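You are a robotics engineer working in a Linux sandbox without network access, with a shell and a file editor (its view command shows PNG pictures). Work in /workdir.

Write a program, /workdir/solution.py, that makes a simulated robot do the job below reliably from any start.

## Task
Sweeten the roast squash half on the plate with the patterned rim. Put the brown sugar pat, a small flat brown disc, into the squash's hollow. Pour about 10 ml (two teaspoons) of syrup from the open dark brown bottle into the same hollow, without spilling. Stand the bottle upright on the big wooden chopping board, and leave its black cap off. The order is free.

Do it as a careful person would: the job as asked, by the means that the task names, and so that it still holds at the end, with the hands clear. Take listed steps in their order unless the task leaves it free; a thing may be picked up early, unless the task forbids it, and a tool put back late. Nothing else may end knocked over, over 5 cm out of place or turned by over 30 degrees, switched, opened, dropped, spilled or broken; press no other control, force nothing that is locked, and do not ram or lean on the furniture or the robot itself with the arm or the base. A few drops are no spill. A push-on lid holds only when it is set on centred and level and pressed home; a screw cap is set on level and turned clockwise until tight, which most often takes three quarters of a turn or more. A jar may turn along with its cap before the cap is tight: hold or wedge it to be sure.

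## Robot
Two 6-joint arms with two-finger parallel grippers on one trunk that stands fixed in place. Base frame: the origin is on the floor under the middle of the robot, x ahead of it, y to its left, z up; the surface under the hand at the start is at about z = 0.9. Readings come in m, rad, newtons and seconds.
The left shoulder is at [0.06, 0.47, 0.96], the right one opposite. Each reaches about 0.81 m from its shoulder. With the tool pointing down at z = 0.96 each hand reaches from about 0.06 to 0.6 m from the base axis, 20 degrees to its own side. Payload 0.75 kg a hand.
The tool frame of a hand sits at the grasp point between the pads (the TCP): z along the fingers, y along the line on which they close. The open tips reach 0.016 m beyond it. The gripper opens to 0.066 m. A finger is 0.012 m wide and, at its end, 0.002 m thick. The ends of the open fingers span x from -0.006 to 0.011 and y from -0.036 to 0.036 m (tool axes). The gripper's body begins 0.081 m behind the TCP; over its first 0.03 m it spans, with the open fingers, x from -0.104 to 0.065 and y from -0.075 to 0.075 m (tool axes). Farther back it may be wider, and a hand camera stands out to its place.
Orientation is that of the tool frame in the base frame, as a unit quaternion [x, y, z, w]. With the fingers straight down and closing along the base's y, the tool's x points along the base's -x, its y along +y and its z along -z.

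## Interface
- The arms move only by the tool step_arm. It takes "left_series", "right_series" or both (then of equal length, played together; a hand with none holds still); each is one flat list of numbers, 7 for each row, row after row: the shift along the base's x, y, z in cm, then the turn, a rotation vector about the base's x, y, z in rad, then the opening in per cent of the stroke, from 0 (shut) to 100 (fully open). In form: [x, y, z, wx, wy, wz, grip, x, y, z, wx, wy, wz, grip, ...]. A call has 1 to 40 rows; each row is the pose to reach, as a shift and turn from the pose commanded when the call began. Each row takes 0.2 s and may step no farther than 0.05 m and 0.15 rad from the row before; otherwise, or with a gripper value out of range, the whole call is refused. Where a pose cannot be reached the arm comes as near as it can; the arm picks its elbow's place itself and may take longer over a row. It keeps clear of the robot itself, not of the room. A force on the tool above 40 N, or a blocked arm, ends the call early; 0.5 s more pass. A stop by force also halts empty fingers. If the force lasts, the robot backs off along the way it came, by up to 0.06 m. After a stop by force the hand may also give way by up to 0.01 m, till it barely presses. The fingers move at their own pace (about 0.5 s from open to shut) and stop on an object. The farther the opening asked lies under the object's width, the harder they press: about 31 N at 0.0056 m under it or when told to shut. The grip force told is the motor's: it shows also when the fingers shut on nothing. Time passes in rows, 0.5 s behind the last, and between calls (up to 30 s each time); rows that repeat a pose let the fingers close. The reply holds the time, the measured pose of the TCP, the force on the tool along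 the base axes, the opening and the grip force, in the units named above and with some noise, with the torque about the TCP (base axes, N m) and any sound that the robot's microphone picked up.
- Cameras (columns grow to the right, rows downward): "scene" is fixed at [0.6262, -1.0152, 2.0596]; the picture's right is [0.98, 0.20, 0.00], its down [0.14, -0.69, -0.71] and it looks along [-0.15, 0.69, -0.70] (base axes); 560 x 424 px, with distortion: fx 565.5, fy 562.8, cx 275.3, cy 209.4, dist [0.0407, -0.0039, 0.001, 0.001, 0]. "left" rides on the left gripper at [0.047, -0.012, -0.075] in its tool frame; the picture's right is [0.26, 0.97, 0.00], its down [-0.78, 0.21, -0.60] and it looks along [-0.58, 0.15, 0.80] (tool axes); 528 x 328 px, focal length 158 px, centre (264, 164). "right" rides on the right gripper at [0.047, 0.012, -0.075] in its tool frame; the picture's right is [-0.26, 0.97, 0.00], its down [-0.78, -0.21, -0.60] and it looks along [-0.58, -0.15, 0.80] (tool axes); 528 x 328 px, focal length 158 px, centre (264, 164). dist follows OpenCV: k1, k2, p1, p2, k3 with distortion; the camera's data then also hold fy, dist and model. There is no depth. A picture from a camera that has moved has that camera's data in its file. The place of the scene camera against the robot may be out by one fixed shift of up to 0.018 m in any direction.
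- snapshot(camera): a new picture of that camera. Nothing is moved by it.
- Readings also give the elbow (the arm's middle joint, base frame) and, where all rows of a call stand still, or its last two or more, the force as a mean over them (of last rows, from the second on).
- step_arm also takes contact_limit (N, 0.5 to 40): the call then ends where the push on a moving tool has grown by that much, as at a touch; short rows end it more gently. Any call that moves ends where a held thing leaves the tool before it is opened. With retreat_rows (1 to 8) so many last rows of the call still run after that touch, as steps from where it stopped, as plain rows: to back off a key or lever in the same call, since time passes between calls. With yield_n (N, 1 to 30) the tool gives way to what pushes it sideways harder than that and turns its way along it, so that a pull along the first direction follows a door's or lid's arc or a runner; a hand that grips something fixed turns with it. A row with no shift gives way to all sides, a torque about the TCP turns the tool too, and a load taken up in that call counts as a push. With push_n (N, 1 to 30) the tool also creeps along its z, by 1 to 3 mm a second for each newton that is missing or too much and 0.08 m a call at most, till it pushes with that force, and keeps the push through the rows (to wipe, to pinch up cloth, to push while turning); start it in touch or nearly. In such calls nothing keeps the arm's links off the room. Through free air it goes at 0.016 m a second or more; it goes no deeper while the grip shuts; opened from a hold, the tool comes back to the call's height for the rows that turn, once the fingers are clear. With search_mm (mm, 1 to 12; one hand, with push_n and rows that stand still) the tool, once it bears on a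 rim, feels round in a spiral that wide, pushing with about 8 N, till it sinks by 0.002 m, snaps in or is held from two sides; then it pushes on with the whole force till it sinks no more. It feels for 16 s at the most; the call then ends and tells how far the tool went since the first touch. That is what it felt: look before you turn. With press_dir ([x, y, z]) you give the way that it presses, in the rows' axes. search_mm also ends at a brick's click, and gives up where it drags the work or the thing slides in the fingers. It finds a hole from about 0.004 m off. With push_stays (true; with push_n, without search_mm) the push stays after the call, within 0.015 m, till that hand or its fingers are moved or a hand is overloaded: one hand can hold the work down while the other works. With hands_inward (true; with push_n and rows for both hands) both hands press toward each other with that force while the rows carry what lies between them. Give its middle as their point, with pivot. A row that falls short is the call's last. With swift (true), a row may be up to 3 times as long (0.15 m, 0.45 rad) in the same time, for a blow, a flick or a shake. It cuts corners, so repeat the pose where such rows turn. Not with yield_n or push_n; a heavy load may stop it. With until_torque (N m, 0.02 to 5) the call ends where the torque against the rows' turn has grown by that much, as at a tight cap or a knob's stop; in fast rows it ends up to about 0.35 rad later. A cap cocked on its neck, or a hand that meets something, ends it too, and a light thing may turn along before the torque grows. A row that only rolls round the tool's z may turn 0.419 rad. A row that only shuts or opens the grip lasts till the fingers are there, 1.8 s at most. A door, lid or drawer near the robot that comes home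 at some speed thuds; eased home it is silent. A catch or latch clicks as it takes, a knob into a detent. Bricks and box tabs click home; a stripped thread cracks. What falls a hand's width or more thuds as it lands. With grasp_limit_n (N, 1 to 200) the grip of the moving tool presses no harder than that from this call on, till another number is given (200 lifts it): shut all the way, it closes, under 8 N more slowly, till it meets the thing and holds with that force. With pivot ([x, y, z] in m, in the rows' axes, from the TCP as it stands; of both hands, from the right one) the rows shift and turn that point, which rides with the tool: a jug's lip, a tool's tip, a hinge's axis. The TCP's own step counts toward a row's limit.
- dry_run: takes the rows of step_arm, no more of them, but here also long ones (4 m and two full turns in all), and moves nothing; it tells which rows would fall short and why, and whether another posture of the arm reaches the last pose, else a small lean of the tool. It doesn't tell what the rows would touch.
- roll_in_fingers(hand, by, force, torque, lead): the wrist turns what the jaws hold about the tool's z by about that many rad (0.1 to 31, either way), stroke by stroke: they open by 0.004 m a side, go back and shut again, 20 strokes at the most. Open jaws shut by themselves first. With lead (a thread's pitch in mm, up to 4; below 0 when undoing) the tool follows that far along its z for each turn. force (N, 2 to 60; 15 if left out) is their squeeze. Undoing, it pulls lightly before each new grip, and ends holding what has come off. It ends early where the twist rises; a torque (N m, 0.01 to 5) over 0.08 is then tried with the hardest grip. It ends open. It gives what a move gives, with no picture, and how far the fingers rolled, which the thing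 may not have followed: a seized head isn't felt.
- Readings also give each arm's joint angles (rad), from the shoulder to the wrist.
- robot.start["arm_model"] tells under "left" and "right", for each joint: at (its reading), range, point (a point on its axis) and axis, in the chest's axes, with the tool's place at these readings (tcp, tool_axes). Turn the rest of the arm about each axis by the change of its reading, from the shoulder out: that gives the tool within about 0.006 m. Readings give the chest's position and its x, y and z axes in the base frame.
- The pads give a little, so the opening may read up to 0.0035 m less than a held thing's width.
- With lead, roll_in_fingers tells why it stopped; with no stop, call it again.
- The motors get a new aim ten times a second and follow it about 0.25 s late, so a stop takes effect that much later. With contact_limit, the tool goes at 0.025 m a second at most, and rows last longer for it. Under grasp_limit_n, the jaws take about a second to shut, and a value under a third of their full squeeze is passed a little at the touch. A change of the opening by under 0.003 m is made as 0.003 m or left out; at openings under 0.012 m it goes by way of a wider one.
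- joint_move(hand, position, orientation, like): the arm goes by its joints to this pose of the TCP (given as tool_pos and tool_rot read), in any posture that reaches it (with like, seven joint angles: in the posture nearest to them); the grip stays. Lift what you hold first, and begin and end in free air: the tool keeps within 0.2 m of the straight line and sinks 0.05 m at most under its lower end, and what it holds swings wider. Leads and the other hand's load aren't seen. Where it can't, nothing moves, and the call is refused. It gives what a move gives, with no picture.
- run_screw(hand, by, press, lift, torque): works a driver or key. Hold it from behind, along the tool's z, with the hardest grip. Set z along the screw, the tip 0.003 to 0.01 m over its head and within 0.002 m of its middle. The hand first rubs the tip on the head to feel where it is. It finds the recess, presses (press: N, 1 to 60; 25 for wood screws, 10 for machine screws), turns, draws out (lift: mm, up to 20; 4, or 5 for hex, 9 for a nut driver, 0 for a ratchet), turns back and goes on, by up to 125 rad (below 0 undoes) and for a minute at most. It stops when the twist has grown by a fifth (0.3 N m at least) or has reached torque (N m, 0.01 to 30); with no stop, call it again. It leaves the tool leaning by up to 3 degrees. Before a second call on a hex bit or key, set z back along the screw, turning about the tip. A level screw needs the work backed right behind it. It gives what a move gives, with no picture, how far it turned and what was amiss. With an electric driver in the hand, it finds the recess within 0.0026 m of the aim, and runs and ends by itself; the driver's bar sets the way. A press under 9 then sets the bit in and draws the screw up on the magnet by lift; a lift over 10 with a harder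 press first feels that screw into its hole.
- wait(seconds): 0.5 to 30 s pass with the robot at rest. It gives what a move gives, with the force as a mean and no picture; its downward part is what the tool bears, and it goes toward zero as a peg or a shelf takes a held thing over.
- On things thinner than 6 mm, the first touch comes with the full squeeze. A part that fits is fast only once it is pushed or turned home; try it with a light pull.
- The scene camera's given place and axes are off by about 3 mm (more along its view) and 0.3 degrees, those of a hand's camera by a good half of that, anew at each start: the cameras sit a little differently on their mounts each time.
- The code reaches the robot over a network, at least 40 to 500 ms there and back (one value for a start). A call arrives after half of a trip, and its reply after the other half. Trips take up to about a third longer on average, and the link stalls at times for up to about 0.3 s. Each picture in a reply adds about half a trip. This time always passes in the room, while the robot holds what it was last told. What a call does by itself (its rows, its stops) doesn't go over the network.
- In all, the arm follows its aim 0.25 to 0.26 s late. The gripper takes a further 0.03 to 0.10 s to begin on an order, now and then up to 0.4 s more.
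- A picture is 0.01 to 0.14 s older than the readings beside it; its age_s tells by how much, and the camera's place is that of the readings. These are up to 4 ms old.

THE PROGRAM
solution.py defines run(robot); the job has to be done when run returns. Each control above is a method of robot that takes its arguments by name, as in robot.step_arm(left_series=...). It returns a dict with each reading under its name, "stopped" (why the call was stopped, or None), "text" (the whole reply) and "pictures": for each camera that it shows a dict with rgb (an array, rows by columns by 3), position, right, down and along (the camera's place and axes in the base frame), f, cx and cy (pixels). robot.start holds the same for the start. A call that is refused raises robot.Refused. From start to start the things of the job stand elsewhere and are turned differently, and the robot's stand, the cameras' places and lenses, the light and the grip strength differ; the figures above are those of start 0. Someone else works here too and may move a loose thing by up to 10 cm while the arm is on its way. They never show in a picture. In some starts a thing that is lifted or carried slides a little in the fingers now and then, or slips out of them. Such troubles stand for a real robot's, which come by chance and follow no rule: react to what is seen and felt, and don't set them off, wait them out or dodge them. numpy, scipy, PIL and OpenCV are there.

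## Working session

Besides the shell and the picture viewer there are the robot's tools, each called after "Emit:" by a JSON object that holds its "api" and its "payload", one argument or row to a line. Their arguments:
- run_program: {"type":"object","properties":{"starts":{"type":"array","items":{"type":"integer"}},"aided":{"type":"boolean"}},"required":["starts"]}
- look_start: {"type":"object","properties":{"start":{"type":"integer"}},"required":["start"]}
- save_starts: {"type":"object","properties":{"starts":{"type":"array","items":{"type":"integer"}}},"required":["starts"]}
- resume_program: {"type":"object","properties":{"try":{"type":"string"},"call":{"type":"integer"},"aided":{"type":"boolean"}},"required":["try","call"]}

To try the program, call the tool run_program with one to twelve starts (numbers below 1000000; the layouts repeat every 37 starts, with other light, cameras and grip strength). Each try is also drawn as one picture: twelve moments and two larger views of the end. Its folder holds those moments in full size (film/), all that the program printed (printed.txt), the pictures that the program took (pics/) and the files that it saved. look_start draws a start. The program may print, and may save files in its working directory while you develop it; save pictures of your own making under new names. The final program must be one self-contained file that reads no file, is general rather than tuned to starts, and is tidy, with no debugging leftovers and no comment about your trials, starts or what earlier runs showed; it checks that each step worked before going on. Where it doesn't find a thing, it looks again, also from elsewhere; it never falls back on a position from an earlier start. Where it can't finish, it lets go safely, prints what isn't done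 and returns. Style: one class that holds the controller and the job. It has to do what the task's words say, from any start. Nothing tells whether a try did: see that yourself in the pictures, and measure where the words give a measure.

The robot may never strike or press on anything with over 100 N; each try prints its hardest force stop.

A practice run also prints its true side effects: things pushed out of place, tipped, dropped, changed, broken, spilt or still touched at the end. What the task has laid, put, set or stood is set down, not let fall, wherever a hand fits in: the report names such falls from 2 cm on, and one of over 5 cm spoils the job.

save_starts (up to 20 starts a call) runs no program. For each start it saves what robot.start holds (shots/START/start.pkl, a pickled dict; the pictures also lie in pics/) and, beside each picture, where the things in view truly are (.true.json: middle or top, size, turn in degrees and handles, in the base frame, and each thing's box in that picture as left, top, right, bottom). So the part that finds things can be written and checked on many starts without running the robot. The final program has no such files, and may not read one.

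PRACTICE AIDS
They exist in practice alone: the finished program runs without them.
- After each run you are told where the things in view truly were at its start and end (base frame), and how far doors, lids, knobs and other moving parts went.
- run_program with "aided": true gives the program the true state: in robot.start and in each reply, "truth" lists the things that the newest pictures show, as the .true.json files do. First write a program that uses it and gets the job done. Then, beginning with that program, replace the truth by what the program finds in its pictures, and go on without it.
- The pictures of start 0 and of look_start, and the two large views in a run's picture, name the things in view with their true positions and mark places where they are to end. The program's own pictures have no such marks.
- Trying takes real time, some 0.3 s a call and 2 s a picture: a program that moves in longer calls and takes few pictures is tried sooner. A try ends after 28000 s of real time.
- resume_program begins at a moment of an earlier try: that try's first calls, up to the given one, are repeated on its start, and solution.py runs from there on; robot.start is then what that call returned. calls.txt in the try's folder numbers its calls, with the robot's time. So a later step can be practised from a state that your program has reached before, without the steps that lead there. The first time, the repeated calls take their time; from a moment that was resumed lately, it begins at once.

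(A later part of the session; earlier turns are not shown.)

View /workdir/dev/m0.png

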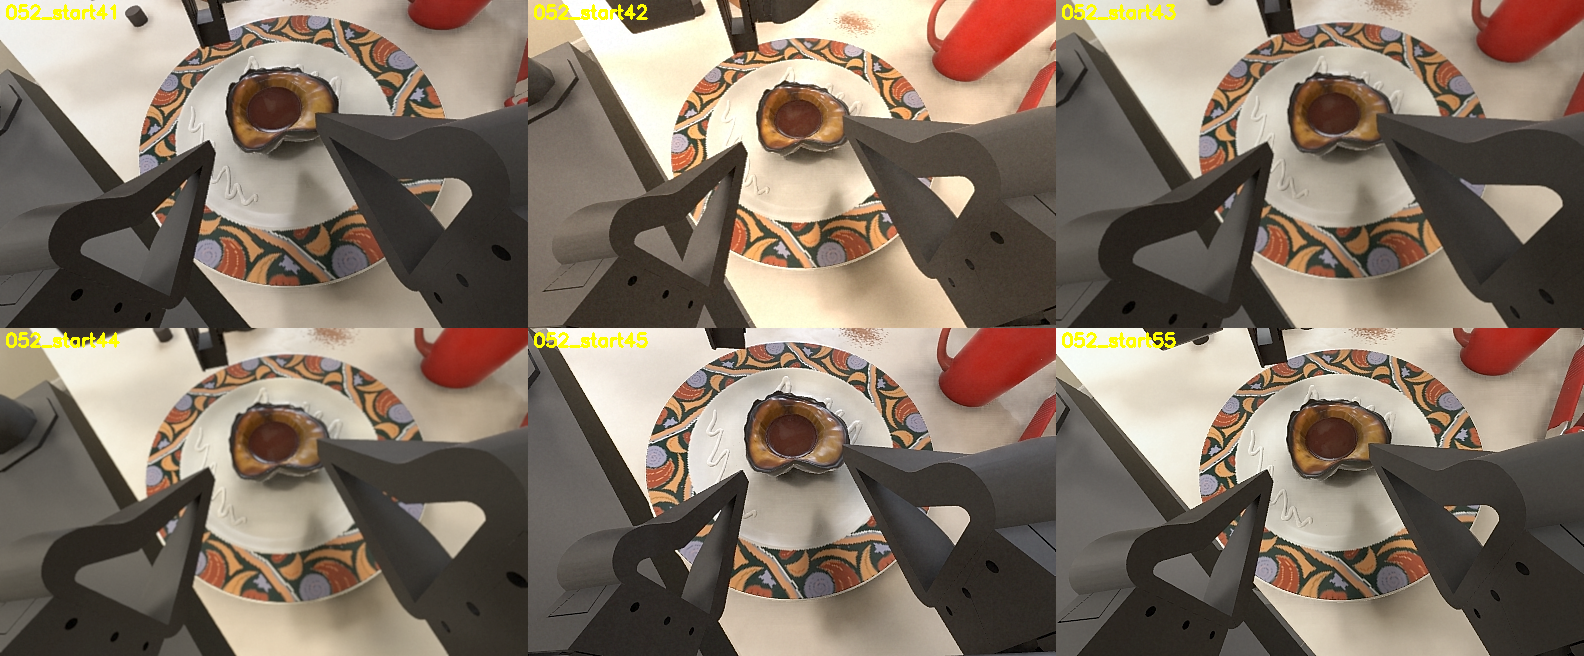

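```bash
cd /workdir && sed -n 1,400p dev/core.py
```

```text
"""Sweeten a roast squash half: lay the sugar pat in its hollow, pour syrup on it, stand the bottle on the board."""
from contextlib import suppress
from types import SimpleNamespace

import cv2
import numpy as np
from scipy.spatial.transform import Rotation

UP = np.array([0.0, 0.0, 1.0])
DEG = np.pi / 180

# The robot (metres; tool frame where it concerns a hand).
SHOULDER = {"left": np.array([0.06, 0.47, 0.96]), "right": np.array([0.06, -0.47, 0.96])}
LENS_PLACE = {"left": np.array([0.047, -0.0124, -0.0755]), "right": np.array([0.047, 0.0124, -0.0755])}
LENS_AXES = {
    "left": np.array([[0.2555, 0.9668, 0], [-0.7763, 0.205, -0.596], [-0.5762, 0.1525, 0.803]]),
    "right": np.array([[-0.2555, 0.9668, 0], [-0.7763, -0.205, -0.596], [-0.5762, -0.1525, 0.803]]),
}
WRIST_REACH, HAND_LENGTH = 0.585, 0.2
PARK = {"left": np.array([0.35, 0.47, 1.2, 43 * DEG, 0, 0]), "right": np.array([0.3, -0.4, 1.13, 65 * DEG, 170 * DEG, 0])}
LOOKOUTS = ((0.32, 15 * DEG), (0.32, 50 * DEG), (0.44, 30 * DEG), (0.44, 60 * DEG))  # reach, bearing toward the middle
STROKE = 0.066
TIP = np.array([0.004, 0.0, 0.016])
PAD = np.array([0.004, 0.0, 0.012])  # where the fingers meet a flat thing
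# Finger shapes as (x, distance outward from the pad, z): two convex pieces, and the edges that the camera sees.
FINGER_PIECES = (
    np.array([[0, 0, 16.5], [9, 0, 16.5], [9, 2, 16.5], [0, 2, 16.5], [-14, 0, -55], [18, 0, -60],
              [14, 26, -30], [-8, 26, -30]]) / 1000,
    np.array([[14, 24, -28], [-12, 24, -28], [15, 38, -32], [-14, 40, -32], [17, 43, -60], [-20, 45, -55],
              [-20, 0, -55], [18, 0, -70], [-30, 45, -80], [-30, 0, -80]]) / 1000,
)
FINGER_EDGES = np.array([[[8.4, 4.1, 13.7], [12.7, 12.5, -6.8]], [[6.8, 0, 15.7], [2.2, 0, 15.7]],
                         [[-2.0, 0, 12.2], [-15.9, 3.8, -26.4]]]) / 1000

# The things (metres; heights from what each stands on).
COUNTER = 0.9
PLATE_BAND = ((0.1146, 0.0177), (0.1498, 0.026))  # radius and height of the pattern's inner and outer border
PLATE_PROFILE = np.array([[80, 7], [115, 18], [150, 26], [153, 26], [156, 0]]) / 1000  # radius, height
BOTTLE_PROFILE = np.array([[0, 27.8], [88, 27.8], [100, 26.2], [110, 23.3], [120, 18.6], [130, 13.4],
                           [135, 12.5], [150, 12.5]]) / 1000  # height, radius
BOTTLE_HEIGHT, NECK = BOTTLE_PROFILE[-1]
BOTTLE_RADIUS = BOTTLE_PROFILE[0, 1]
LABEL = (0.027, 0.085)
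GRASP_HEIGHT = 0.05
PAT_RADIUS, PAT_HEIGHT = 0.0098, 0.009
HOLLOW_FLOOR = 0.019
GLAZE_RADIUS, GLAZE_LEVEL = 0.0225, 0.024  # the glossy film that the hollow holds from roasting
HOLLOW_FLARE = 0.85  # growth of the hollow's radius with height
BOARD_TOP = 0.038
CARRY_HEIGHT = COUNTER + BOARD_TOP + 0.052  # of the bottle's foot
POUR_HEIGHT = 0.122  # of the hand over the hollow's floor; the gripper's rail then clears the squash
POUR_PITCH, POUR_SIDE = 4 * DEG, 15 * DEG
FIRST_TILT, LAST_TILT = 70 * DEG, 106 * DEG
DIP = np.array([-12, -8, -4, 0, 0, 0, -4, -8, -12]) * DEG  # row by row, from its deepest tilt
DOSE, LEAST_DOSE = 10.0, 8.7  # ml
MAP_STEP = 0.004


class Unfinished(Exception):
    """A step of the job could not be done."""


class SquashJob:
    def __init__(self, robot):
        self.robot = robot
        self.state = robot.start
        self.grip = {hand: 100.0 for hand in SHOULDER}
        self.command = {hand: self.pose(hand) for hand in SHOULDER}
        self.lens_shift = {hand: np.zeros(3) for hand in SHOULDER}
        self.lean = {hand: np.zeros(3) for hand in SHOULDER}  # true minus read turn, about the arm's own axes
        self.plate = self.hollow = None
        self.survey = None  # the left camera's view of the board
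        self.held = None  # the bottle's foot and axis in the left tool frame
        self.origin = {}  # where each hand took what it holds
        self.dose = 0.0  # ml poured so far

    # ------------------------------------------------------------------ geometry

    @staticmethod
    def unit(v):
        return v / np.maximum(np.linalg.norm(v, axis=-1, keepdims=True), 1e-12)

    @staticmethod
    def turn(vector):
        return Rotation.from_rotvec(vector).as_matrix()

    @classmethod
    def outward(cls, hand, point):
        """The level direction from the hand's shoulder to the point."""
        return cls.unit((point[:3] - SHOULDER[hand]) * [1, 1, 0])

    @classmethod
    def bearing(cls, hand, point):
        """The arm's own axes at this point: outward, to the left and up."""
        out = cls.outward(hand, point)
        return np.column_stack([out, np.cross(UP, out), UP])

    @staticmethod
    def posed(point, pitch=0.0, roll=0.0, side=0.0):
        """A hand's pose, or a change of it: the fingers pitch down, and turn aside out of the arm's upright plane."""
        return np.r_[point, pitch, roll, side]

    @classmethod
    def axes(cls, hand, pose):
        return cls.bearing(hand, pose) @ Rotation.from_euler("YXZ", [np.pi / 2 + pose[3], -pose[5], pose[4]]).as_matrix()

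    @classmethod
    def pose_of(cls, hand, place, axes):
        pitch, side, roll = Rotation.from_matrix(cls.bearing(hand, place).T @ axes).as_euler("YXZ")
        return cls.posed(place, (pitch + np.pi / 2) % (2 * np.pi) - np.pi, roll, -side)

    def true_axes(self, hand, pose):
        return self.turn(self.bearing(hand, pose) @ self.lean[hand]) @ self.axes(hand, pose)

    @classmethod
    def steepest(cls, hand, point, limit):
        """The steepest pitch up to the limit at which the hand reaches the point with some bend left in the elbow."""
        for pitch in np.arange(limit, 0, -DEG):
            wrist = point - HAND_LENGTH * (cls.outward(hand, point) * np.cos(pitch) - UP * np.sin(pitch))
            if np.linalg.norm(wrist - SHOULDER[hand]) < WRIST_REACH:
                break
        return pitch

    # ------------------------------------------------------------------ motion

    def pose(self, hand):
        """The pose that the motors read."""
        axes = Rotation.from_quat(self.state[hand + "_tool_rot"]).as_matrix()
        return self.pose_of(hand, np.array(self.state[hand + "_tool_pos"]), axes)

    def miss(self, hand, goal):
        """What the command must gain to bring the read pose to the goal.

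        The turn aside is only commanded: a nearly straight wrist would whirl to correct it."""
        return np.r_[(goal - self.pose(hand))[:5], goal[5] - self.command[hand][5]]

    def swing(self, hand, pose):
        """Go through free air by the joints; this also makes the commanded pose exactly known."""
        quaternion = Rotation.from_matrix(self.axes(hand, pose)).as_quat()
        self.state = self.robot.joint_move(hand=hand, position=pose[:3].tolist(), orientation=quaternion.tolist())
        self.command[hand] = self.pose(hand) if self.state["stopped"] else np.array(pose)

    def play(self, hand, poses, **options):
        """Command these poses, one a row. Returns why the arm stopped, or None."""
        for first in range(0, len(poses), 40):
            start = self.command[hand]
            back = self.axes(hand, start).T
            rows = []
            for pose in poses[first:first + 40]:
                turn = Rotation.from_matrix(self.axes(hand, pose) @ back).as_rotvec()
                rows += np.r_[(pose[:3] - start[:3]) * 100, turn, self.grip[hand]].tolist()
            self.state = self.robot.step_arm(**{hand + "_series": rows}, **options)
            self.command[hand] = np.array(pose)
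            if self.state["stopped"]:
                self.command[hand] = self.pose(hand)
                return self.state["stopped"]
        return None

    def path(self, hand, start, goal, speed, spin=0.5):
        """Rows from start to goal that ease in and out; speed in m/s, spin in rad/s."""
        step = goal - start
        swept = np.linalg.norm(self.outward(hand, goal) - self.outward(hand, start)) * 1.3
        seconds = max(np.linalg.norm(step[:3]) / speed, (np.linalg.norm(step[3:5]) + abs(step[5]) + swept) / spin)
        count = int(seconds * 1.3 / 0.2) + 1
        share = np.arange(1, count + 1) / count
        return list(start + np.outer(share - 0.3 * np.sin(2 * np.pi * share) / (2 * np.pi), step))

    def move(self, hand, goal, speed=0.15, spin=0.5, within=0.004, tries=4):
        """Bring the read pose to the goal; the soft joints' error is taken out in a few more calls."""
        start = self.command[hand]
        stopped = self.play(hand, self.path(hand, start, start + self.miss(hand, goal), speed, spin))
        for _ in range(tries):
            miss = self.miss(hand, goal)
            if stopped or np.linalg.norm(miss * [1, 1, 1, 0.1, 0.1, 0]) < within:
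                break
            stopped = self.nudge(hand, np.clip(0.8 * miss, -0.02, 0.02))
        if stopped:
            self.nudge(hand, self.posed(0.02 * UP), 4)  # a stop leaves the hand lower than it was meant to be
            raise Unfinished(stopped)

    def nudge(self, hand, step, rows=1, **options):
        """Change the commanded pose by this step, evenly over some rows. Returns why the arm stopped, or None."""
        return self.play(hand, [self.command[hand] + step * (row + 1) / rows for row in range(rows)], **options)

    def shift(self, hand, back, up, speed=0.06):
        """Move the hand toward its shoulder and upward."""
        pose = np.r_[self.pose(hand)[:5], self.command[hand][5]]
        self.move(hand, pose + self.posed(up * UP - back * self.outward(hand, pose)), speed, within=0.01, tries=3)

    def swivel(self, hand, angle):
        """Turn the hand to the left about the upright through its wrist, which stays in place."""
        axes = self.axes(hand, self.command[hand])
        wrist = self.command[hand][:3] - HAND_LENGTH * axes[:, 2]
        turned = self.turn(np.outer(np.linspace(0, angle, 13)[1:], UP)) @ axes
        self.play(hand, [self.pose_of(hand, wrist + HAND_LENGTH * step[:, 2], step) for step in turned])

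    def touch_down(self, hand, goal):
        """Lower the hand till it, or its load, bears on something. Returns whether that is at about the goal's height.

        The joints' friction also halts the hand at times, so a touch is a halt that lasts or that takes more force."""
        height, idle, friction = self.pose(hand)[2], 0, max(self.state[hand + "_force"][2], 8)
        while height > goal[2] - 0.016 and idle < 0.045:
            near = height < goal[2] + 0.016
            step = self.miss(hand, goal) * (0 if near and idle else 0.5)
            step[2] = -0.003 if near else -0.007
            if self.nudge(hand, step, 2):
                break
            force, idle = self.state[hand + "_force"][2], idle - step[2]
            self.note("down", self.pose(hand) - goal, idle, self.state[hand + "_force"], friction)
            if self.pose(hand)[2] < height - 0.002:
                height, idle, friction = self.pose(hand)[2], 0, friction if near else max(friction, force)
            elif force > friction + 6 or (near and idle > 0.01):
                return near
        return False

    def set_grip(self, hand, width, **options):
        self.grip[hand] = float(np.clip(100 * width / STROKE, 0, 100))
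        self.play(hand, [self.command[hand]] * 3, **options)
        return self.state[hand + "_gripper_width"]

    # ------------------------------------------------------------------ cameras

    def view(self, name, picture):
        """A picture with its camera's pose; for a hand also the tool's pose and where the fingers hide the room."""
        u, _, v = np.linalg.svd(np.array([picture["right"], picture["down"], picture["along"]]))
        view = SimpleNamespace(
            name=name, rgb=np.asarray(picture["rgb"], np.float32), eye=np.array(picture["position"], float), axes=u @ v,
            focal=np.array([picture["f"], picture.get("fy", picture["f"])]), dist=picture.get("dist"),
            centre=np.array([picture["cx"], picture["cy"]]) - 0.5, clear=np.ones(picture["rgb"].shape[:2], np.uint8))
        if name == "scene":
            return view
        view.tool = view.axes.T @ LENS_AXES[name]
        view.tcp = view.eye - view.tool @ LENS_PLACE[name]
        view.eye += view.tool @ self.lens_shift[name]
        for side in (-1, 1):
            for piece in FINGER_PIECES:
                points = (piece + [0, self.state[name + "_gripper_width"] / 2, 0]) * [1, side, 1]
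                self.hide(view, view.tcp + points @ view.tool.T, 5)
        view.lean = np.zeros(3)
        self.tip_view(view)
        return view

    def look(self, name):
        return self.view(name, self.robot.snapshot(camera=name)["pictures"][name])

    def tip_view(self, view):
        """Turn a hand's view about its TCP to the lean now known for that hand."""
        turn = self.turn(self.bearing(view.name, view.tcp) @ (self.lean[view.name] - view.lean))
        view.lean = self.lean[view.name]
        view.eye = view.tcp + turn @ (view.eye - view.tcp)
        view.axes = view.axes @ turn.T
        view.tool = turn @ view.tool

    def hide(self, view, points, margin):
        """Leave the outline of these points, and some pixels round it, out of all searches."""
        hull = cv2.convexHull(np.clip(self.project(view, points), -5000, 5000).astype(np.int32))
        cv2.fillPoly(view.clear, [hull], 0)
        cv2.polylines(view.clear, [hull], True, 0, 2 * margin + 1)

    @staticmethod
    def project(view, points):
        local = (points - view.eye) @ view.axes.T
        flat = local[..., :2] / np.maximum(local[..., 2:], 1e-3)
        if view.dist is not None:
            k1, k2, p1, p2, k3 = view.dist
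            x, y = flat[..., 0], flat[..., 1]
            r = np.minimum(x * x + y * y, 2)
            gain = 1 + r * (k1 + r * (k2 + r * k3))
            flat = np.stack([x * gain + 2 * p1 * x * y + p2 * (r + 2 * x * x),
                             y * gain + p1 * (r + 2 * y * y) + 2 * p2 * x * y], -1)
        return flat * view.focal + view.centre

    @staticmethod
    def sample(image, pixels, smooth=True):
        """Image values at an array of pixels (rows by columns by 2); zero outside."""
        pixels = np.clip(pixels, -10, 2000).astype(np.float32)
        mode = cv2.INTER_LINEAR if smooth else cv2.INTER_NEAREST
        return np.concatenate([cv2.remap(image, pixels[i:i + 30000], None, mode) for i in range(0, len(pixels), 30000)])

    @staticmethod
    def blur(image, sigma):
        return cv2.GaussianBlur(image, (0, 0), sigma)

    @staticmethod
    def grid(centre, spans, step):
        ticks = [np.arange(-round(span / step), round(span / step) + 1) * step for span in spans]
        return centre + np.stack(np.meshgrid(*ticks), -1).reshape(-1, 3)

    def overhead(self, view, centre, span, step):
        """A level square as the view shows it: its points, their colours, and whether each is in sight."""
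        points = self.grid(centre, (span, span, 0), step)
        points = points.reshape(2 * round(span / step) + 1, -1, 3)
        pixels = self.project(view, points)
        return points, self.sample(view.rgb, pixels), self.sample(view.clear, pixels, False) > 0

    @staticmethod
    def ground(tones):
        """The usual tone of the paler of these points."""
        return np.median(tones[tones[:, 1] >= np.percentile(tones[:, 1], 55)], 0)

    # ------------------------------------------------------------------ fitting outlines to pictures
    # An outline is a set of points on a thing's edges, each with the normal of the plane through the eye and the
    # edge. The normal points to the brighter side.

    def edge_pixels(self, view, outline):
        points, normals = outline
        return self.project(view, points), self.unit(normals @ view.axes[:2].T)

    def contrast(self, view, shade, outline, gap):
        """For each of many outlines: how much brighter the picture is on the side that should be, point by point."""
        pixels, across = self.edge_pixels(view, outline)
        sides = [pixels + gap * across, pixels - gap * across]
        bright, dark = (self.sample(shade, side) for side in sides)
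        seen = self.sample(view.clear, sides[0], False) & self.sample(view.clear, sides[1], False)
        return (bright - dark) / (bright + dark + 20) * seen, seen

    def nearest_edges(self, view, shade, outline, reach):
        """Where each point's edge really lies, within reach pixels; and whether there is one."""
        pixels, across = self.edge_pixels(view, outline)
        steps = np.arange(-reach - 1.5, reach + 1.6, 0.5)
        lines = pixels[:, None] + steps[:, None] * across[:, None]
        values = self.sample(self.blur(shade, 0.5 + reach / 10), lines)
        rise, steps = values[:, 4:] - values[:, :-4], steps[2:-2]
        best = np.argmax((rise * np.exp(-0.3 * (steps / reach) ** 2))[:, 1:-1], 1) + 1
        a, b, c = (rise[np.arange(len(best)), best + k] for k in (-1, 0, 1))
        offset = steps[best] + 0.5 * np.clip(0.5 * (a - c) / np.minimum(a - 2 * b + c, -1e-6), -1, 1)
        seen = self.sample(view.clear, lines, False).all(1)
        return pixels + offset[:, None] * across, across, seen, seen & (b > 10)

    def align(self, view, shade, model, spread, reaches):
        """Find the numbers, near zero by the given spread, for which model(numbers) lies on the picture's edges.

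        Returns them with the share of the visible points that have an edge, and the number of such points."""
        spread = np.array(spread)
        numbers = np.zeros(len(spread))
        for reach in reaches:
            targets, across, seen, found = self.nearest_edges(view, shade, model(numbers), reach)

            def misses(trial):
                return ((self.project(view, model(trial)[0]) - targets) * across).sum(1)

            for _ in range(4):
                miss = misses(numbers)
                slopes = np.column_stack([(misses(numbers + 0.01 * step) - miss) / 0.01 for step in np.diag(spread)])
                weighted = slopes.T * found / (1 + (3 * miss / reach) ** 2) / reach
                numbers = numbers - spread * np.linalg.solve(weighted @ slopes + np.eye(len(spread)),
                                                             weighted @ miss + numbers / spread)
        slack = np.maximum(0.0009 * view.focal[0] / np.linalg.norm(model(numbers)[0] - view.eye, axis=1), 1)
        hits = np.sum(found & (np.abs(misses(numbers)) < slack))
        return numbers, hits / max(seen.sum(), 1), hits

    def fit_round(self, view, shade, outline_of, foot, axis, shift, tilt, reaches):
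        """Fit a round thing's place and axis, trusting the guess by shift (m) and tilt (rad)."""
        first = self.unit(np.cross(axis, view.axes[0] + 0.3 * view.axes[2]))
        sideways = np.array([first, np.cross(axis, first)])

        def placed(numbers):
            return foot + numbers[:3], self.unit(axis + numbers[3:] @ sideways)

        numbers, share, hits = self.align(view, shade, lambda n: outline_of(view.eye, *placed(n)),
                                          np.r_[np.ones(3) * shift, tilt, tilt], reaches)
        foot, axis = placed(numbers)
        return SimpleNamespace(foot=foot, axis=axis, share=share, hits=hits)

    def circle_outline(self, eye, centre, axis, radius, count, sign):
        """A circle that is brighter outside (sign 1) or inside (sign -1)."""
        first = self.unit(np.cross(axis, [1.0, 0, 0]))
        angles = np.arange(count)[:, None] * 2 * np.pi / count
        radial = np.cos(angles) * first + np.sin(angles) * np.cross(axis, first)
        points = centre[..., None, :] + radius * radial
        return points, sign * np.cross(points - eye, np.cross(axis, radial))

    def plate_outline(self, eye, foot, axis, count=120):
        rings = [self.circle_outline(eye, foot + height * axis, axis, radius, count, sign)
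                 for (radius, height), sign in zip(PLATE_BAND, (-1, 1))]
        return tuple(np.concatenate(part, -2) for part in zip(*rings))

    def bottle_outline(self, eye, foot, axis, count=16):
        """The label's lower and upper border, the mouth's rim, and both flanks of the dark glass."""
        arc = np.linspace(-0.85, 0.85, count)
        flank = np.r_[np.linspace(0.007, 0.023, count // 3), np.linspace(0.09, 0.146, count)]
        heights = np.r_[np.repeat(LABEL, count), np.full(count // 2, BOTTLE_HEIGHT), flank, flank]
        round_by = np.r_[arc, arc, arc[::2], np.ones(len(flank)), -np.ones(len(flank))]
        ring = np.r_[np.ones(count), -np.ones(count), np.ones(count // 2), np.zeros(2 * len(flank))]
        radii = np.interp(heights, *BOTTLE_PROFILE.T)
        slopes = (np.interp(heights + 0.002, *BOTTLE_PROFILE.T) - np.interp(heights - 0.002, *BOTTLE_PROFILE.T)) / 0.004
        to_eye = eye - foot
        above = (to_eye @ axis)[..., None]
        distance = np.linalg.norm(to_eye - above * axis, axis=-1, keepdims=True) + 1e-6
        front = ((to_eye - above * axis) / distance)[..., None, :]
        angles = round_by * np.arccos(np.clip((radii + slopes * (above - heights)) / distance, -1, 1))
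        angles = angles + np.pi * ((heights == BOTTLE_HEIGHT) & (above > BOTTLE_HEIGHT))
        radial = np.cos(angles)[..., None] * front + np.sin(angles)[..., None] * np.cross(axis, front)
        points = foot[..., None, :] + heights[:, None] * axis + radii[:, None] * radial
        planes = np.cross(points - eye, np.cross(axis, radial))
        planes *= (np.sign(planes @ axis) * ring)[..., None]
        return points, np.where(ring[:, None] == 0, radial - slopes[:, None] * axis, planes)

    # ------------------------------------------------------------------ finding things
```

```bash
cd /workdir && sed -n 400,760p dev/core.py
```

```text
    def calibrate_lens(self, view):
        """Measure how a hand's camera sits on its mount, from the edges of the open fingers."""
        points, normals = [], []
        for side in (-1, 1):
            for (start, end), count in zip((FINGER_EDGES + [0, STROKE / 2, 0]) * [1, side, 1], (12, 6, 12)):
                normal = np.cross(start - LENS_PLACE[view.name], end - start)
                normal *= np.sign(normal @ (start - [0.003, side * (STROKE / 2 + 0.004), 0]))
                points += list(np.linspace(start, end, count))
                normals += [normal] * count
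        points, normals = np.array(points), np.array(normals) @ view.tool.T
        whole = SimpleNamespace(**{**vars(view), "clear": np.ones_like(view.clear)})
        shift, share, _ = self.align(whole, view.rgb.max(2), lambda n: (view.tcp + (points - n) @ view.tool.T, normals),
                                     [0.002] * 3, (8, 5, 3, 2))
        if share > 0.6:
            self.lens_shift[view.name] = self.lens_shift[view.name] + shift
        return share > 0.6

    def level_view(self, view, found):
        """A thing known to stand upright tells how the hand truly leans: correct the view and the thing's place."""
        error = np.cross(found.axis, UP)
        self.lean[view.name] = view.lean + error @ self.bearing(view.name, view.tcp)
        self.tip_view(view)
        found.foot = view.tcp + self.turn(error) @ (found.foot - view.tcp)
        found.axis = UP

    def find_plate(self, view, near, span, least=70, slant=0.0):
        """The middle of the plate's foot, or None; at least so many points of its pattern's borders must be seen.

        The camera may lean by slant more than is known."""
        shade = view.rgb.min(2)
        scale = view.focal[0] / np.linalg.norm(near - view.eye)
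        soft, guesses = self.blur(shade, 0.004 * scale), []
        for turn in self.turn(self.grid(np.zeros(3), (slant, slant, 0), 4 * DEG)):
            feet = view.eye + (self.grid(near, (span, span, 0), 0.008) - view.eye) @ turn.T
            score, _ = self.contrast(view, soft, self.plate_outline(view.eye, feet, turn @ UP, 72), 0.009 * scale)
            score = np.minimum(score, 0.25).sum(1)
            guesses.append((score.max(), feet[np.argmax(score)], turn @ UP))
        guesses.sort(key=lambda guess: -guess[0])
        doubt = (0.012, 0.005, (5, 3, 2, 2)) if view.name == "scene" else (0.015, 0.01 + least / 1200, (14, 10, 7, 4, 3, 2))
        found = max((self.fit_round(view, shade, self.plate_outline, foot, axis, *doubt) for _, foot, axis in guesses[:5]),
                    key=lambda fit: fit.hits)
        self.note("plate", view.name, found.foot, found.share, found.hits)
        if found.share < 0.6 or found.hits < least:
            return None
        if view.name != "scene":
            self.level_view(view, found)
        return found.foot

    def find_pat(self, view, near, span):
        """The middle of the pat's underside, or None: a brown spot of its size, alone on a pale ground."""
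        points, rgb, seen = self.overhead(view, near + PAT_HEIGHT / 2 * UP, span + 0.03, 0.001)
        if seen.sum() < 500:
            return None
        tone = np.log(self.blur(rgb, 1) + 8)
        relative = tone - self.ground(tone[seen])
        brown = seen & (relative[..., 1] < -0.35) & (relative @ [3, -2, -1] > 0.45)
        count, labels, stats, middles = cv2.connectedComponentsWithStats(
            cv2.morphologyEx(brown.astype(np.uint8), cv2.MORPH_OPEN, np.ones((5, 5))))
        best, least = None, 1.1
        for label in range(1, count):
            column, row = np.round(middles[label]).astype(int)
            if not 80 < stats[label, cv2.CC_STAT_AREA] < 900 or min(row, column, len(seen) - 1 - max(row, column)) < 26:
                continue
            window = np.s_[row - 26:row + 27, column - 26:column + 27]
            distance = np.linalg.norm(points[window] - points[row, column], axis=-1)
            ring = seen[window] & (distance > 0.018) & (distance < 0.026)
            if ring.sum() < 300 or not seen[window][distance < 0.008].all():
                continue
            local = tone[window] - self.ground(tone[window][ring])
            red, green, blue = local[distance < 0.005].mean(0)
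            spot = points[window][(labels[window] == label) & (local[..., 1] < 0.42 * green)]
            if len(spot) < 80:
                continue
            width, length = 4 * np.sqrt(np.linalg.eigvalsh(np.cov(spot[:, :2].T)))
            pale, clutter = (local[ring][:, 1] > -0.35).mean(), brown[window][ring].mean()
            misfit = np.linalg.norm([(width - 0.017) / 0.007, (length - 0.02) / 0.012, (green + 1) / 0.6, clutter / 0.15,
                                     (red - green - 0.26) / 0.16, (green - blue - 0.2) / 0.18, (1 - pale) / 0.8])
            self.note("spot", points[row, column], width, length, green, red - green, green - blue, pale, clutter, misfit)
            if misfit < least:
                best, least = spot.mean(0) - PAT_HEIGHT / 2 * UP, misfit
        return best

    def find_held_pat(self, view):
        """Where the pat's middle is in the right tool frame, as seen against a pale ground."""
        def edge(numbers):
            middle = view.tcp + view.tool @ (PAD + [numbers[0], 0, 0])
            return self.circle_outline(view.eye, middle, UP, PAT_RADIUS + numbers[1], 48, 1)

        (along, size), share, hits = self.align(view, view.rgb[..., 2], edge, [0.004, 0.001], (10, 6, 4, 2))
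        self.note("heldpat", along, size, share, hits)
        return PAD + [along * (share > 0.5), 0, 0]

    def flesh_shade(self, view):
        """How yellow the picture is: the squash's flesh is bright in this, glaze and syrup are dark."""
        return 3 * np.maximum(view.rgb[..., 1] - view.rgb[..., 2], 0)

    def find_hollow(self, view, near, span):
        """The middle of the hollow's floor, or None: a dark disc with yellow flesh round it."""
        shade, rise = self.flesh_shade(view), (GLAZE_LEVEL - HOLLOW_FLOOR) * UP
        scale = view.focal[0] / np.linalg.norm(near - view.eye)
        places = self.grid(near + rise, (span, span, 0), 0.004)
        score, seen = self.contrast(view, self.blur(shade, 0.002 * scale),
                                    self.circle_outline(view.eye, places, UP, 1.15 * GLAZE_RADIUS, 24, 1), 0.006 * scale)
        place = places[np.argmax(np.minimum(score, 0.3).sum(1) / np.maximum(seen.sum(1), 14))]
        numbers, share, hits = self.align(
            view, shade, lambda n: self.circle_outline(view.eye, place + [n[0], n[1], 0], UP, 1.05 * GLAZE_RADIUS + n[2], 48, 1),
            [0.005, 0.005, 0.002], np.maximum(np.array([0.006, 0.004, 0.003]) * scale, 2))
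        place = place + [*numbers[:2], 0]
        pixels = self.project(view, self.circle_outline(view.eye, place + 0.01 * UP, UP, 0.031, 48, 1)[0])[None]
        red, green, blue = self.sample(view.rgb, pixels)[self.sample(view.clear, pixels, False) > 0].T
        yellow = np.sum((blue < 0.5 * red) & (green - blue > 0.12 * red))
        self.note("hollow", place, share, hits, numbers[2], yellow, len(red))
        return place - rise if share > 0.45 and hits > 14 and yellow > 0.7 * len(red) else None

    def locate_hollow(self, view):
        """Bring the places of the plate and the hollow up to date from a view of the right hand."""
        plate = self.find_plate(view, self.plate, 0.12)
        if plate is not None:
            self.hollow, self.plate = self.hollow + plate - self.plate, plate
        hollow = self.find_hollow(view, self.hollow, 0.02)
        if hollow is None:
            hollow = self.find_hollow(view, np.r_[self.plate[:2], self.hollow[2]], 0.07)
        if hollow is not None:
            self.hollow = hollow
        return hollow is not None

    def pool_volume(self, view):
        """The millilitres of syrup in the hollow, from how wide the pool has spread up the flaring wall."""
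        def edge(numbers):
            surface = self.hollow + numbers + (GLAZE_LEVEL - HOLLOW_FLOOR + 0.002) * UP
            return self.circle_outline(view.eye, surface, UP, radius(numbers), 96, 1)

        def radius(numbers):
            return GLAZE_RADIUS + HOLLOW_FLARE * (numbers[2] + 0.002)

        found, share, _ = self.align(view, self.flesh_shade(view), edge, [0.001, 0.001, 0.004], (8, 5, 3, 2, 2))
        if share < 0.3:
            raise Unfinished("the pool of syrup was lost from sight")
        return 1e6 * np.pi * (radius(found) ** 3 - GLAZE_RADIUS ** 3) / (3 * HOLLOW_FLARE)

    @staticmethod
    def bottle_shade(view, distance):
        """The picture's green, with the label's print and stripes wiped out."""
        size = 2 * int(0.0025 * view.focal[0] / distance) + 1
        return cv2.morphologyEx(view.rgb[..., 1], cv2.MORPH_CLOSE, cv2.getStructuringElement(cv2.MORPH_ELLIPSE, (size, size)))

    def bottle_score(self, view, shade, feet, axis, gap):
        """How well the picture shows a bottle at each of these places: label borders and flanks must all be there."""
        score, _ = self.contrast(view, self.blur(shade, gap / 2), self.bottle_outline(view.eye, feet, axis, 8), gap)
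        score = np.minimum(score, 0.4)
        parts = [score[:, :8], score[:, 8:16], score[:, 20:30], score[:, 30:]]
        means = np.array([part.mean(1) for part in parts])
        return means.mean(0) + means[:2].min(0)

    def find_bottle(self, view, near, span):
        """The middle of the standing bottle's foot, or None."""
        feet = self.grid(near, (span, span, 0), 0.005)
        scale = view.focal[0] / np.linalg.norm(near + 0.06 * UP - view.eye)
        score = self.bottle_score(view, view.rgb[..., 1], feet, UP, 0.007 * scale)
        fixed = view.name == "scene"
        fits = []
        for _ in range(5):
            peak = feet[np.argmax(score)]
            score[np.linalg.norm(feet - peak, axis=1) < 0.025] = -np.inf
            scale = view.focal[0] / np.linalg.norm(peak + 0.06 * UP - view.eye)
            close = self.grid(peak, (0.018, 0.018, 0 if fixed else 0.012), 0.003)
            shade = self.bottle_shade(view, view.focal[0] / scale)
            peak = close[np.argmax(self.bottle_score(view, shade, close, UP, 0.004 * scale))]
            reaches = np.maximum(np.array([0.004, 0.003, 0.002, 0.001]) * scale, 2)
            fits.append(self.fit_round(view, shade, self.bottle_outline, peak, UP,
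                                       (0.008, 0.008, 0.0005 if fixed else 0.008), 0.005 if fixed else 0.05, reaches))
            if fits[-1].hits > 55 and fits[-1].share > 0.7:
                break
        found = max(fits, key=lambda fit: fit.hits - 100 * np.linalg.norm(fit.axis - UP))
        proof = 1 if span > 0.03 else 0.75  # less is needed where the place is known already
        if found.share < 0.55 * proof or found.hits < 38 * proof:
            return None
        if not fixed:
            self.level_view(view, found)
        return found.foot

    def find_held_bottle(self, view):
        """Measure how the bottle sits in the left hand; it may have slid or swivelled between the pads."""
        shade = self.bottle_shade(view, 0.06)
        guesses = []
        for angle in np.arange(-20, 61, 4) * DEG:
            axis, aside = view.tool @ [-np.cos(angle), 0, -np.sin(angle)], view.tool @ [-np.sin(angle), 0, np.cos(angle)]
            feet = np.array([view.tcp - height * axis + depth * aside for height in np.arange(0.02, 0.11, 0.002)
                             for depth in np.arange(-0.016, 0.013, 0.002)])
            score = self.bottle_score(view, shade, feet, axis, 5)
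            guesses.append((score.max(), feet[np.argmax(score)], axis))
        guesses.sort(key=lambda guess: -guess[0])
        guesses.insert(0, (0, view.tcp + view.tool @ self.held.foot, view.tool @ self.held.axis))
        found = max((self.fit_round(view, shade, self.bottle_outline, foot, axis, 0.003, 0.05, (8, 6, 4, 3, 2))
                     for _, foot, axis in guesses[:5]), key=lambda fit: fit.hits)
        self.note("held", found.share, found.hits, view.tool.T @ (found.foot - view.tcp), view.tool.T @ found.axis)
        if found.share < 0.4 or found.hits < 25:
            return False
        self.held = SimpleNamespace(foot=view.tool.T @ (found.foot - view.tcp), axis=view.tool.T @ found.axis)
        return True

    def map_board(self, view):
        """A level map at the board's height: its points, and their distances from all but bare wood and from tall things."""
        points, rgb, seen = self.overhead(view, SHOULDER["left"] * [1, 1, 0] + [0.6, 0, COUNTER + BOARD_TOP], 0.48, MAP_STEP)
        tone = np.log(self.blur(view.rgb, 0.7) + 8) - self.ground(np.log(rgb[seen] + 8))
        red, green, blue = np.moveaxis(tone, -1, 0)
        wood = (view.clear > 0) & (red - green > 0.16) & (red - green < 0.8) & (green - blue > 0.08) & (green > -1.5)
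        on_map = self.sample(wood * -green, self.project(view, points), False)
        if np.count_nonzero(on_map) > 1000:
            wood &= -green < np.median(on_map[on_map != 0]) + 0.4
        layers = [cv2.medianBlur(self.sample(wood.astype(np.uint8), self.project(view, points + height * UP), False), 3)
                  for height in np.arange(0, 0.11, 0.02)]
        bare = MAP_STEP * cv2.distanceTransform(np.pad(layers[0], 1), cv2.DIST_L2, 5)[1:-1, 1:-1]
        top = np.zeros_like(layers[0])
        if bare.max() > 0.03:
            cv2.fillPoly(top, [cv2.convexHull(cv2.findNonZero((bare > 0.025).astype(np.uint8)))], 1)
        hidden = cv2.morphologyEx(1 - np.max(layers, 0), cv2.MORPH_OPEN, np.ones((3, 3)))
        tall = hidden & cv2.dilate(top, np.ones((9, 9))) & seen
        return SimpleNamespace(points=points, bare=bare, open=MAP_STEP * cv2.distanceTransform(1 - tall, cv2.DIST_L2, 5))

    def board_spot(self, board, bare):
        """The best place for the bottle, or None: on bare wood, in reach, with room for the hand behind it."""
        points = board.points
        reach = np.linalg.norm((points - SHOULDER["left"])[..., :2], axis=-1)
        out = (points - SHOULDER["left"])[..., :2] / reach[..., None]
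        cells = (points - points[0, 0])[..., :2] / MAP_STEP
        room = np.min([self.sample(board.open, cells - back * out / MAP_STEP) for back in np.arange(0, 0.25, 0.03)], 0)
        fit = (bare > 0.04) & (room > 0.1) & (reach < 0.73)
        score = np.minimum(np.minimum(bare, room - 0.07), 0.11) - np.interp(reach, (0.4, 0.6, 0.65, 0.73), (0.007, 0, 0.002, 0.06))
        best = np.unravel_index(np.argmax(score + fit), score.shape)
        self.note("boardspot", points[best], bare[best], room[best], reach[best])
        return points[best] if fit[best] else None

    def seek(self, hand, name, find):
        """Look for a thing with the scene camera, then with the hand's camera from one place after another."""
        side = np.sign(SHOULDER[hand][1])
        near = np.array([0.42, 0.15 * side, COUNTER])
        place = find(self.look("scene"), near, 0.35)
        for reach, bearing in LOOKOUTS:
            if place is not None:
                break
            point = SHOULDER[hand] + [reach * np.cos(bearing), -side * reach * np.sin(bearing), 0.22]
            self.move(hand, self.posed(point, 60 * DEG, PARK[hand][4]), tries=0)
            place = find(self.look(hand), near, 0.35)
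        if place is None:
            raise Unfinished(f"the {name} was not found")
        return place

    def find_squash(self):
        """Find the plate and the hollow on it, unless their places are known."""
        if self.plate is None:
            self.plate = self.seek("right", "plate", self.find_plate)
            self.hollow = self.plate + HOLLOW_FLOOR * UP
            self.move("right", self.watch_pose(0.15, 0.25), tries=0)
            self.locate_hollow(self.look("right"))

    def watch_hollow(self):
        """Put the right hand's camera close over the hollow, a little to the side, and return what it sees."""
        self.find_squash()
        for _ in range(4):
            goal = self.watch_pose(0.105, 0.15)
            if np.linalg.norm((goal - self.pose("right"))[:3]) > 0.012:
                self.move("right", goal, 0.1, tries=1)
            view, before = self.look("right"), self.hollow
            if self.locate_hollow(view) and np.linalg.norm(self.hollow - before) < 0.012:
                return view
        self.plate = None
        raise Unfinished("the squash's hollow was not found")

    def watch_pose(self, back, height):
        """The right hand's pose that has its camera this far behind and above the hollow."""
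        pose = self.posed(self.hollow - back * self.outward("right", self.hollow) + height * UP, 35 * DEG, PARK["right"][4])
        pose[:3] -= self.axes("right", pose) @ LENS_PLACE["right"]
        return pose

    # ------------------------------------------------------------------ the sugar pat

    def holds(self, hand):
        low, high = (0.04, 0.06) if hand == "left" else (0.006, 0.025)
        return self.grip[hand] == 0 and low < self.state[hand + "_gripper_width"] < high

    def tip_pose(self, point, tip=TIP, pitch=76 * DEG):
        """The right hand's pose, from above and with level fingertips, that puts its tip (tool frame) at the point."""
        pose = self.posed(point, self.steepest("right", point + 0.02 * UP, pitch), PARK["right"][4])
        for _ in range(3):
            pose[5] += self.true_axes("right", pose)[2, 1]
        pose[:3] -= self.true_axes("right", pose) @ tip
        return pose

    def take_pat(self, pat):
        """Come down on the pat step by step, looking anew before each, and pinch it lightly.

        Where the squash overhangs it, the hand comes at a slant."""
        distances = (0.1, 0.05, 0.02)
        stage = 0
        for _ in range(12):
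            overhung = np.linalg.norm((pat - self.hollow)[:2]) < 0.085
            pitch = (56 if overhung else 76) * DEG
            self.move("right", self.tip_pose(pat, TIP + distances[stage] * UP, pitch), within=0.002 if stage == 2 else 0.008)
            seen = self.find_pat(self.look("right"), pat, 0.13)
            if seen is not None:
                seen[2] = COUNTER + np.interp(np.linalg.norm((seen - self.plate)[:2]), *PLATE_PROFILE.T)
            elif overhung and stage:
                seen = pat
            else:
                raise Unfinished("the sugar pat was lost from sight")
            moved, pat = np.linalg.norm(seen - pat), seen
            self.note("pat", stage, pat, moved)
            stage = 0 if moved > 0.03 else stage + (moved < 0.005 or stage < 2)
            if stage == len(distances):
                break
            self.grip["right"] = 100 * (0.042 if stage == 2 else STROKE) / STROKE
        else:
            raise Unfinished("the hand did not come to rest over the sugar pat")
        goal = self.tip_pose(pat + (0.005 if overhung else 0.0015) * self.outward("right", pat), TIP, pitch)
        if not self.touch_down("right", goal):
            raise Unfinished("the fingertips did not get down beside the sugar pat")
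        self.straddle_pat(pat)
        self.origin["right"] = goal
        self.set_grip("right", 0, grasp_limit_n=4)
        self.note("shut", self.state["right_gripper_width"], self.state["right_grasp_force"])
        if not self.holds("right"):
            raise Unfinished("the fingers missed the sugar pat")
        self.shift("right", 0.04 * overhung, 0.04)

    def straddle_pat(self, pat):
        """Lift the fingertips just clear of the ground that they touch, and bring the pat's widest part between them.

        Pinched higher up or off its middle, it would squirt out of the grip."""
        height = self.pose("right")[2] + 0.0008
        self.nudge("right", self.posed(0.0003 * (self.state["right_force"][2] + 7) * UP))
        for slack in np.linspace(0.0015, 0.0035, 10):
            view = self.look("right")
            seen = self.find_pat(view, np.r_[pat[:2], (view.tcp + view.tool @ TIP)[2] - 0.002], 0.02)
            miss = np.zeros(3) if seen is None else (seen - view.tcp - view.tool @ PAD) * [1, 1, 0]
            along, across, _ = miss @ view.tool
            rise = height - self.pose("right")[2]
            self.note("straddle", along, across, rise, self.state["right_force"])
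            aside = abs(along) > slack or abs(across) > 2 * slack
            uneven = rise < -slack / 2 or (rise > 0.0005 and self.state["right_force"][2] > 0)
            if not aside and not uneven:
                break
            self.nudge("right", self.posed(0.8 * miss * aside + (rise + 0.0005 * np.sign(rise)) * uneven * UP))

    def lay_pat(self):
        """Carry the pat low to the squash's near side, centre it over the hollow by the camera and set it down."""
        out = self.outward("right", self.hollow)
        near = np.linalg.norm((self.pose("right")[:3] - self.hollow)[:2]) < 0.085
        self.move("right", self.tip_pose(self.hollow - 0.09 * out + (0.044 if near else 0.03) * UP), 0.1, tries=0)
        pat = self.find_held_pat(self.look("right"))
        self.move("right", self.tip_pose(self.hollow - 0.075 * out + 0.044 * UP), 0.1, within=0.006, tries=2)
        for _ in range(5):
            if not self.holds("right"):
                raise Unfinished("the sugar pat slipped out of the fingers")
            self.move("right", self.tip_pose(self.hollow + 0.048 * UP, pat), 0.06, within=0.003)
            view, before = self.look("right"), self.hollow
            self.hide(view, self.circle_outline(view.eye, view.tcp + view.tool @ pat, UP, 1.1 * PAT_RADIUS, 12, 1)[0], 2)
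            if not self.locate_hollow(view) and self.find_plate(view, self.plate, 0.02) is None:
                self.plate = None
                raise Unfinished("the squash was lost from sight")
```

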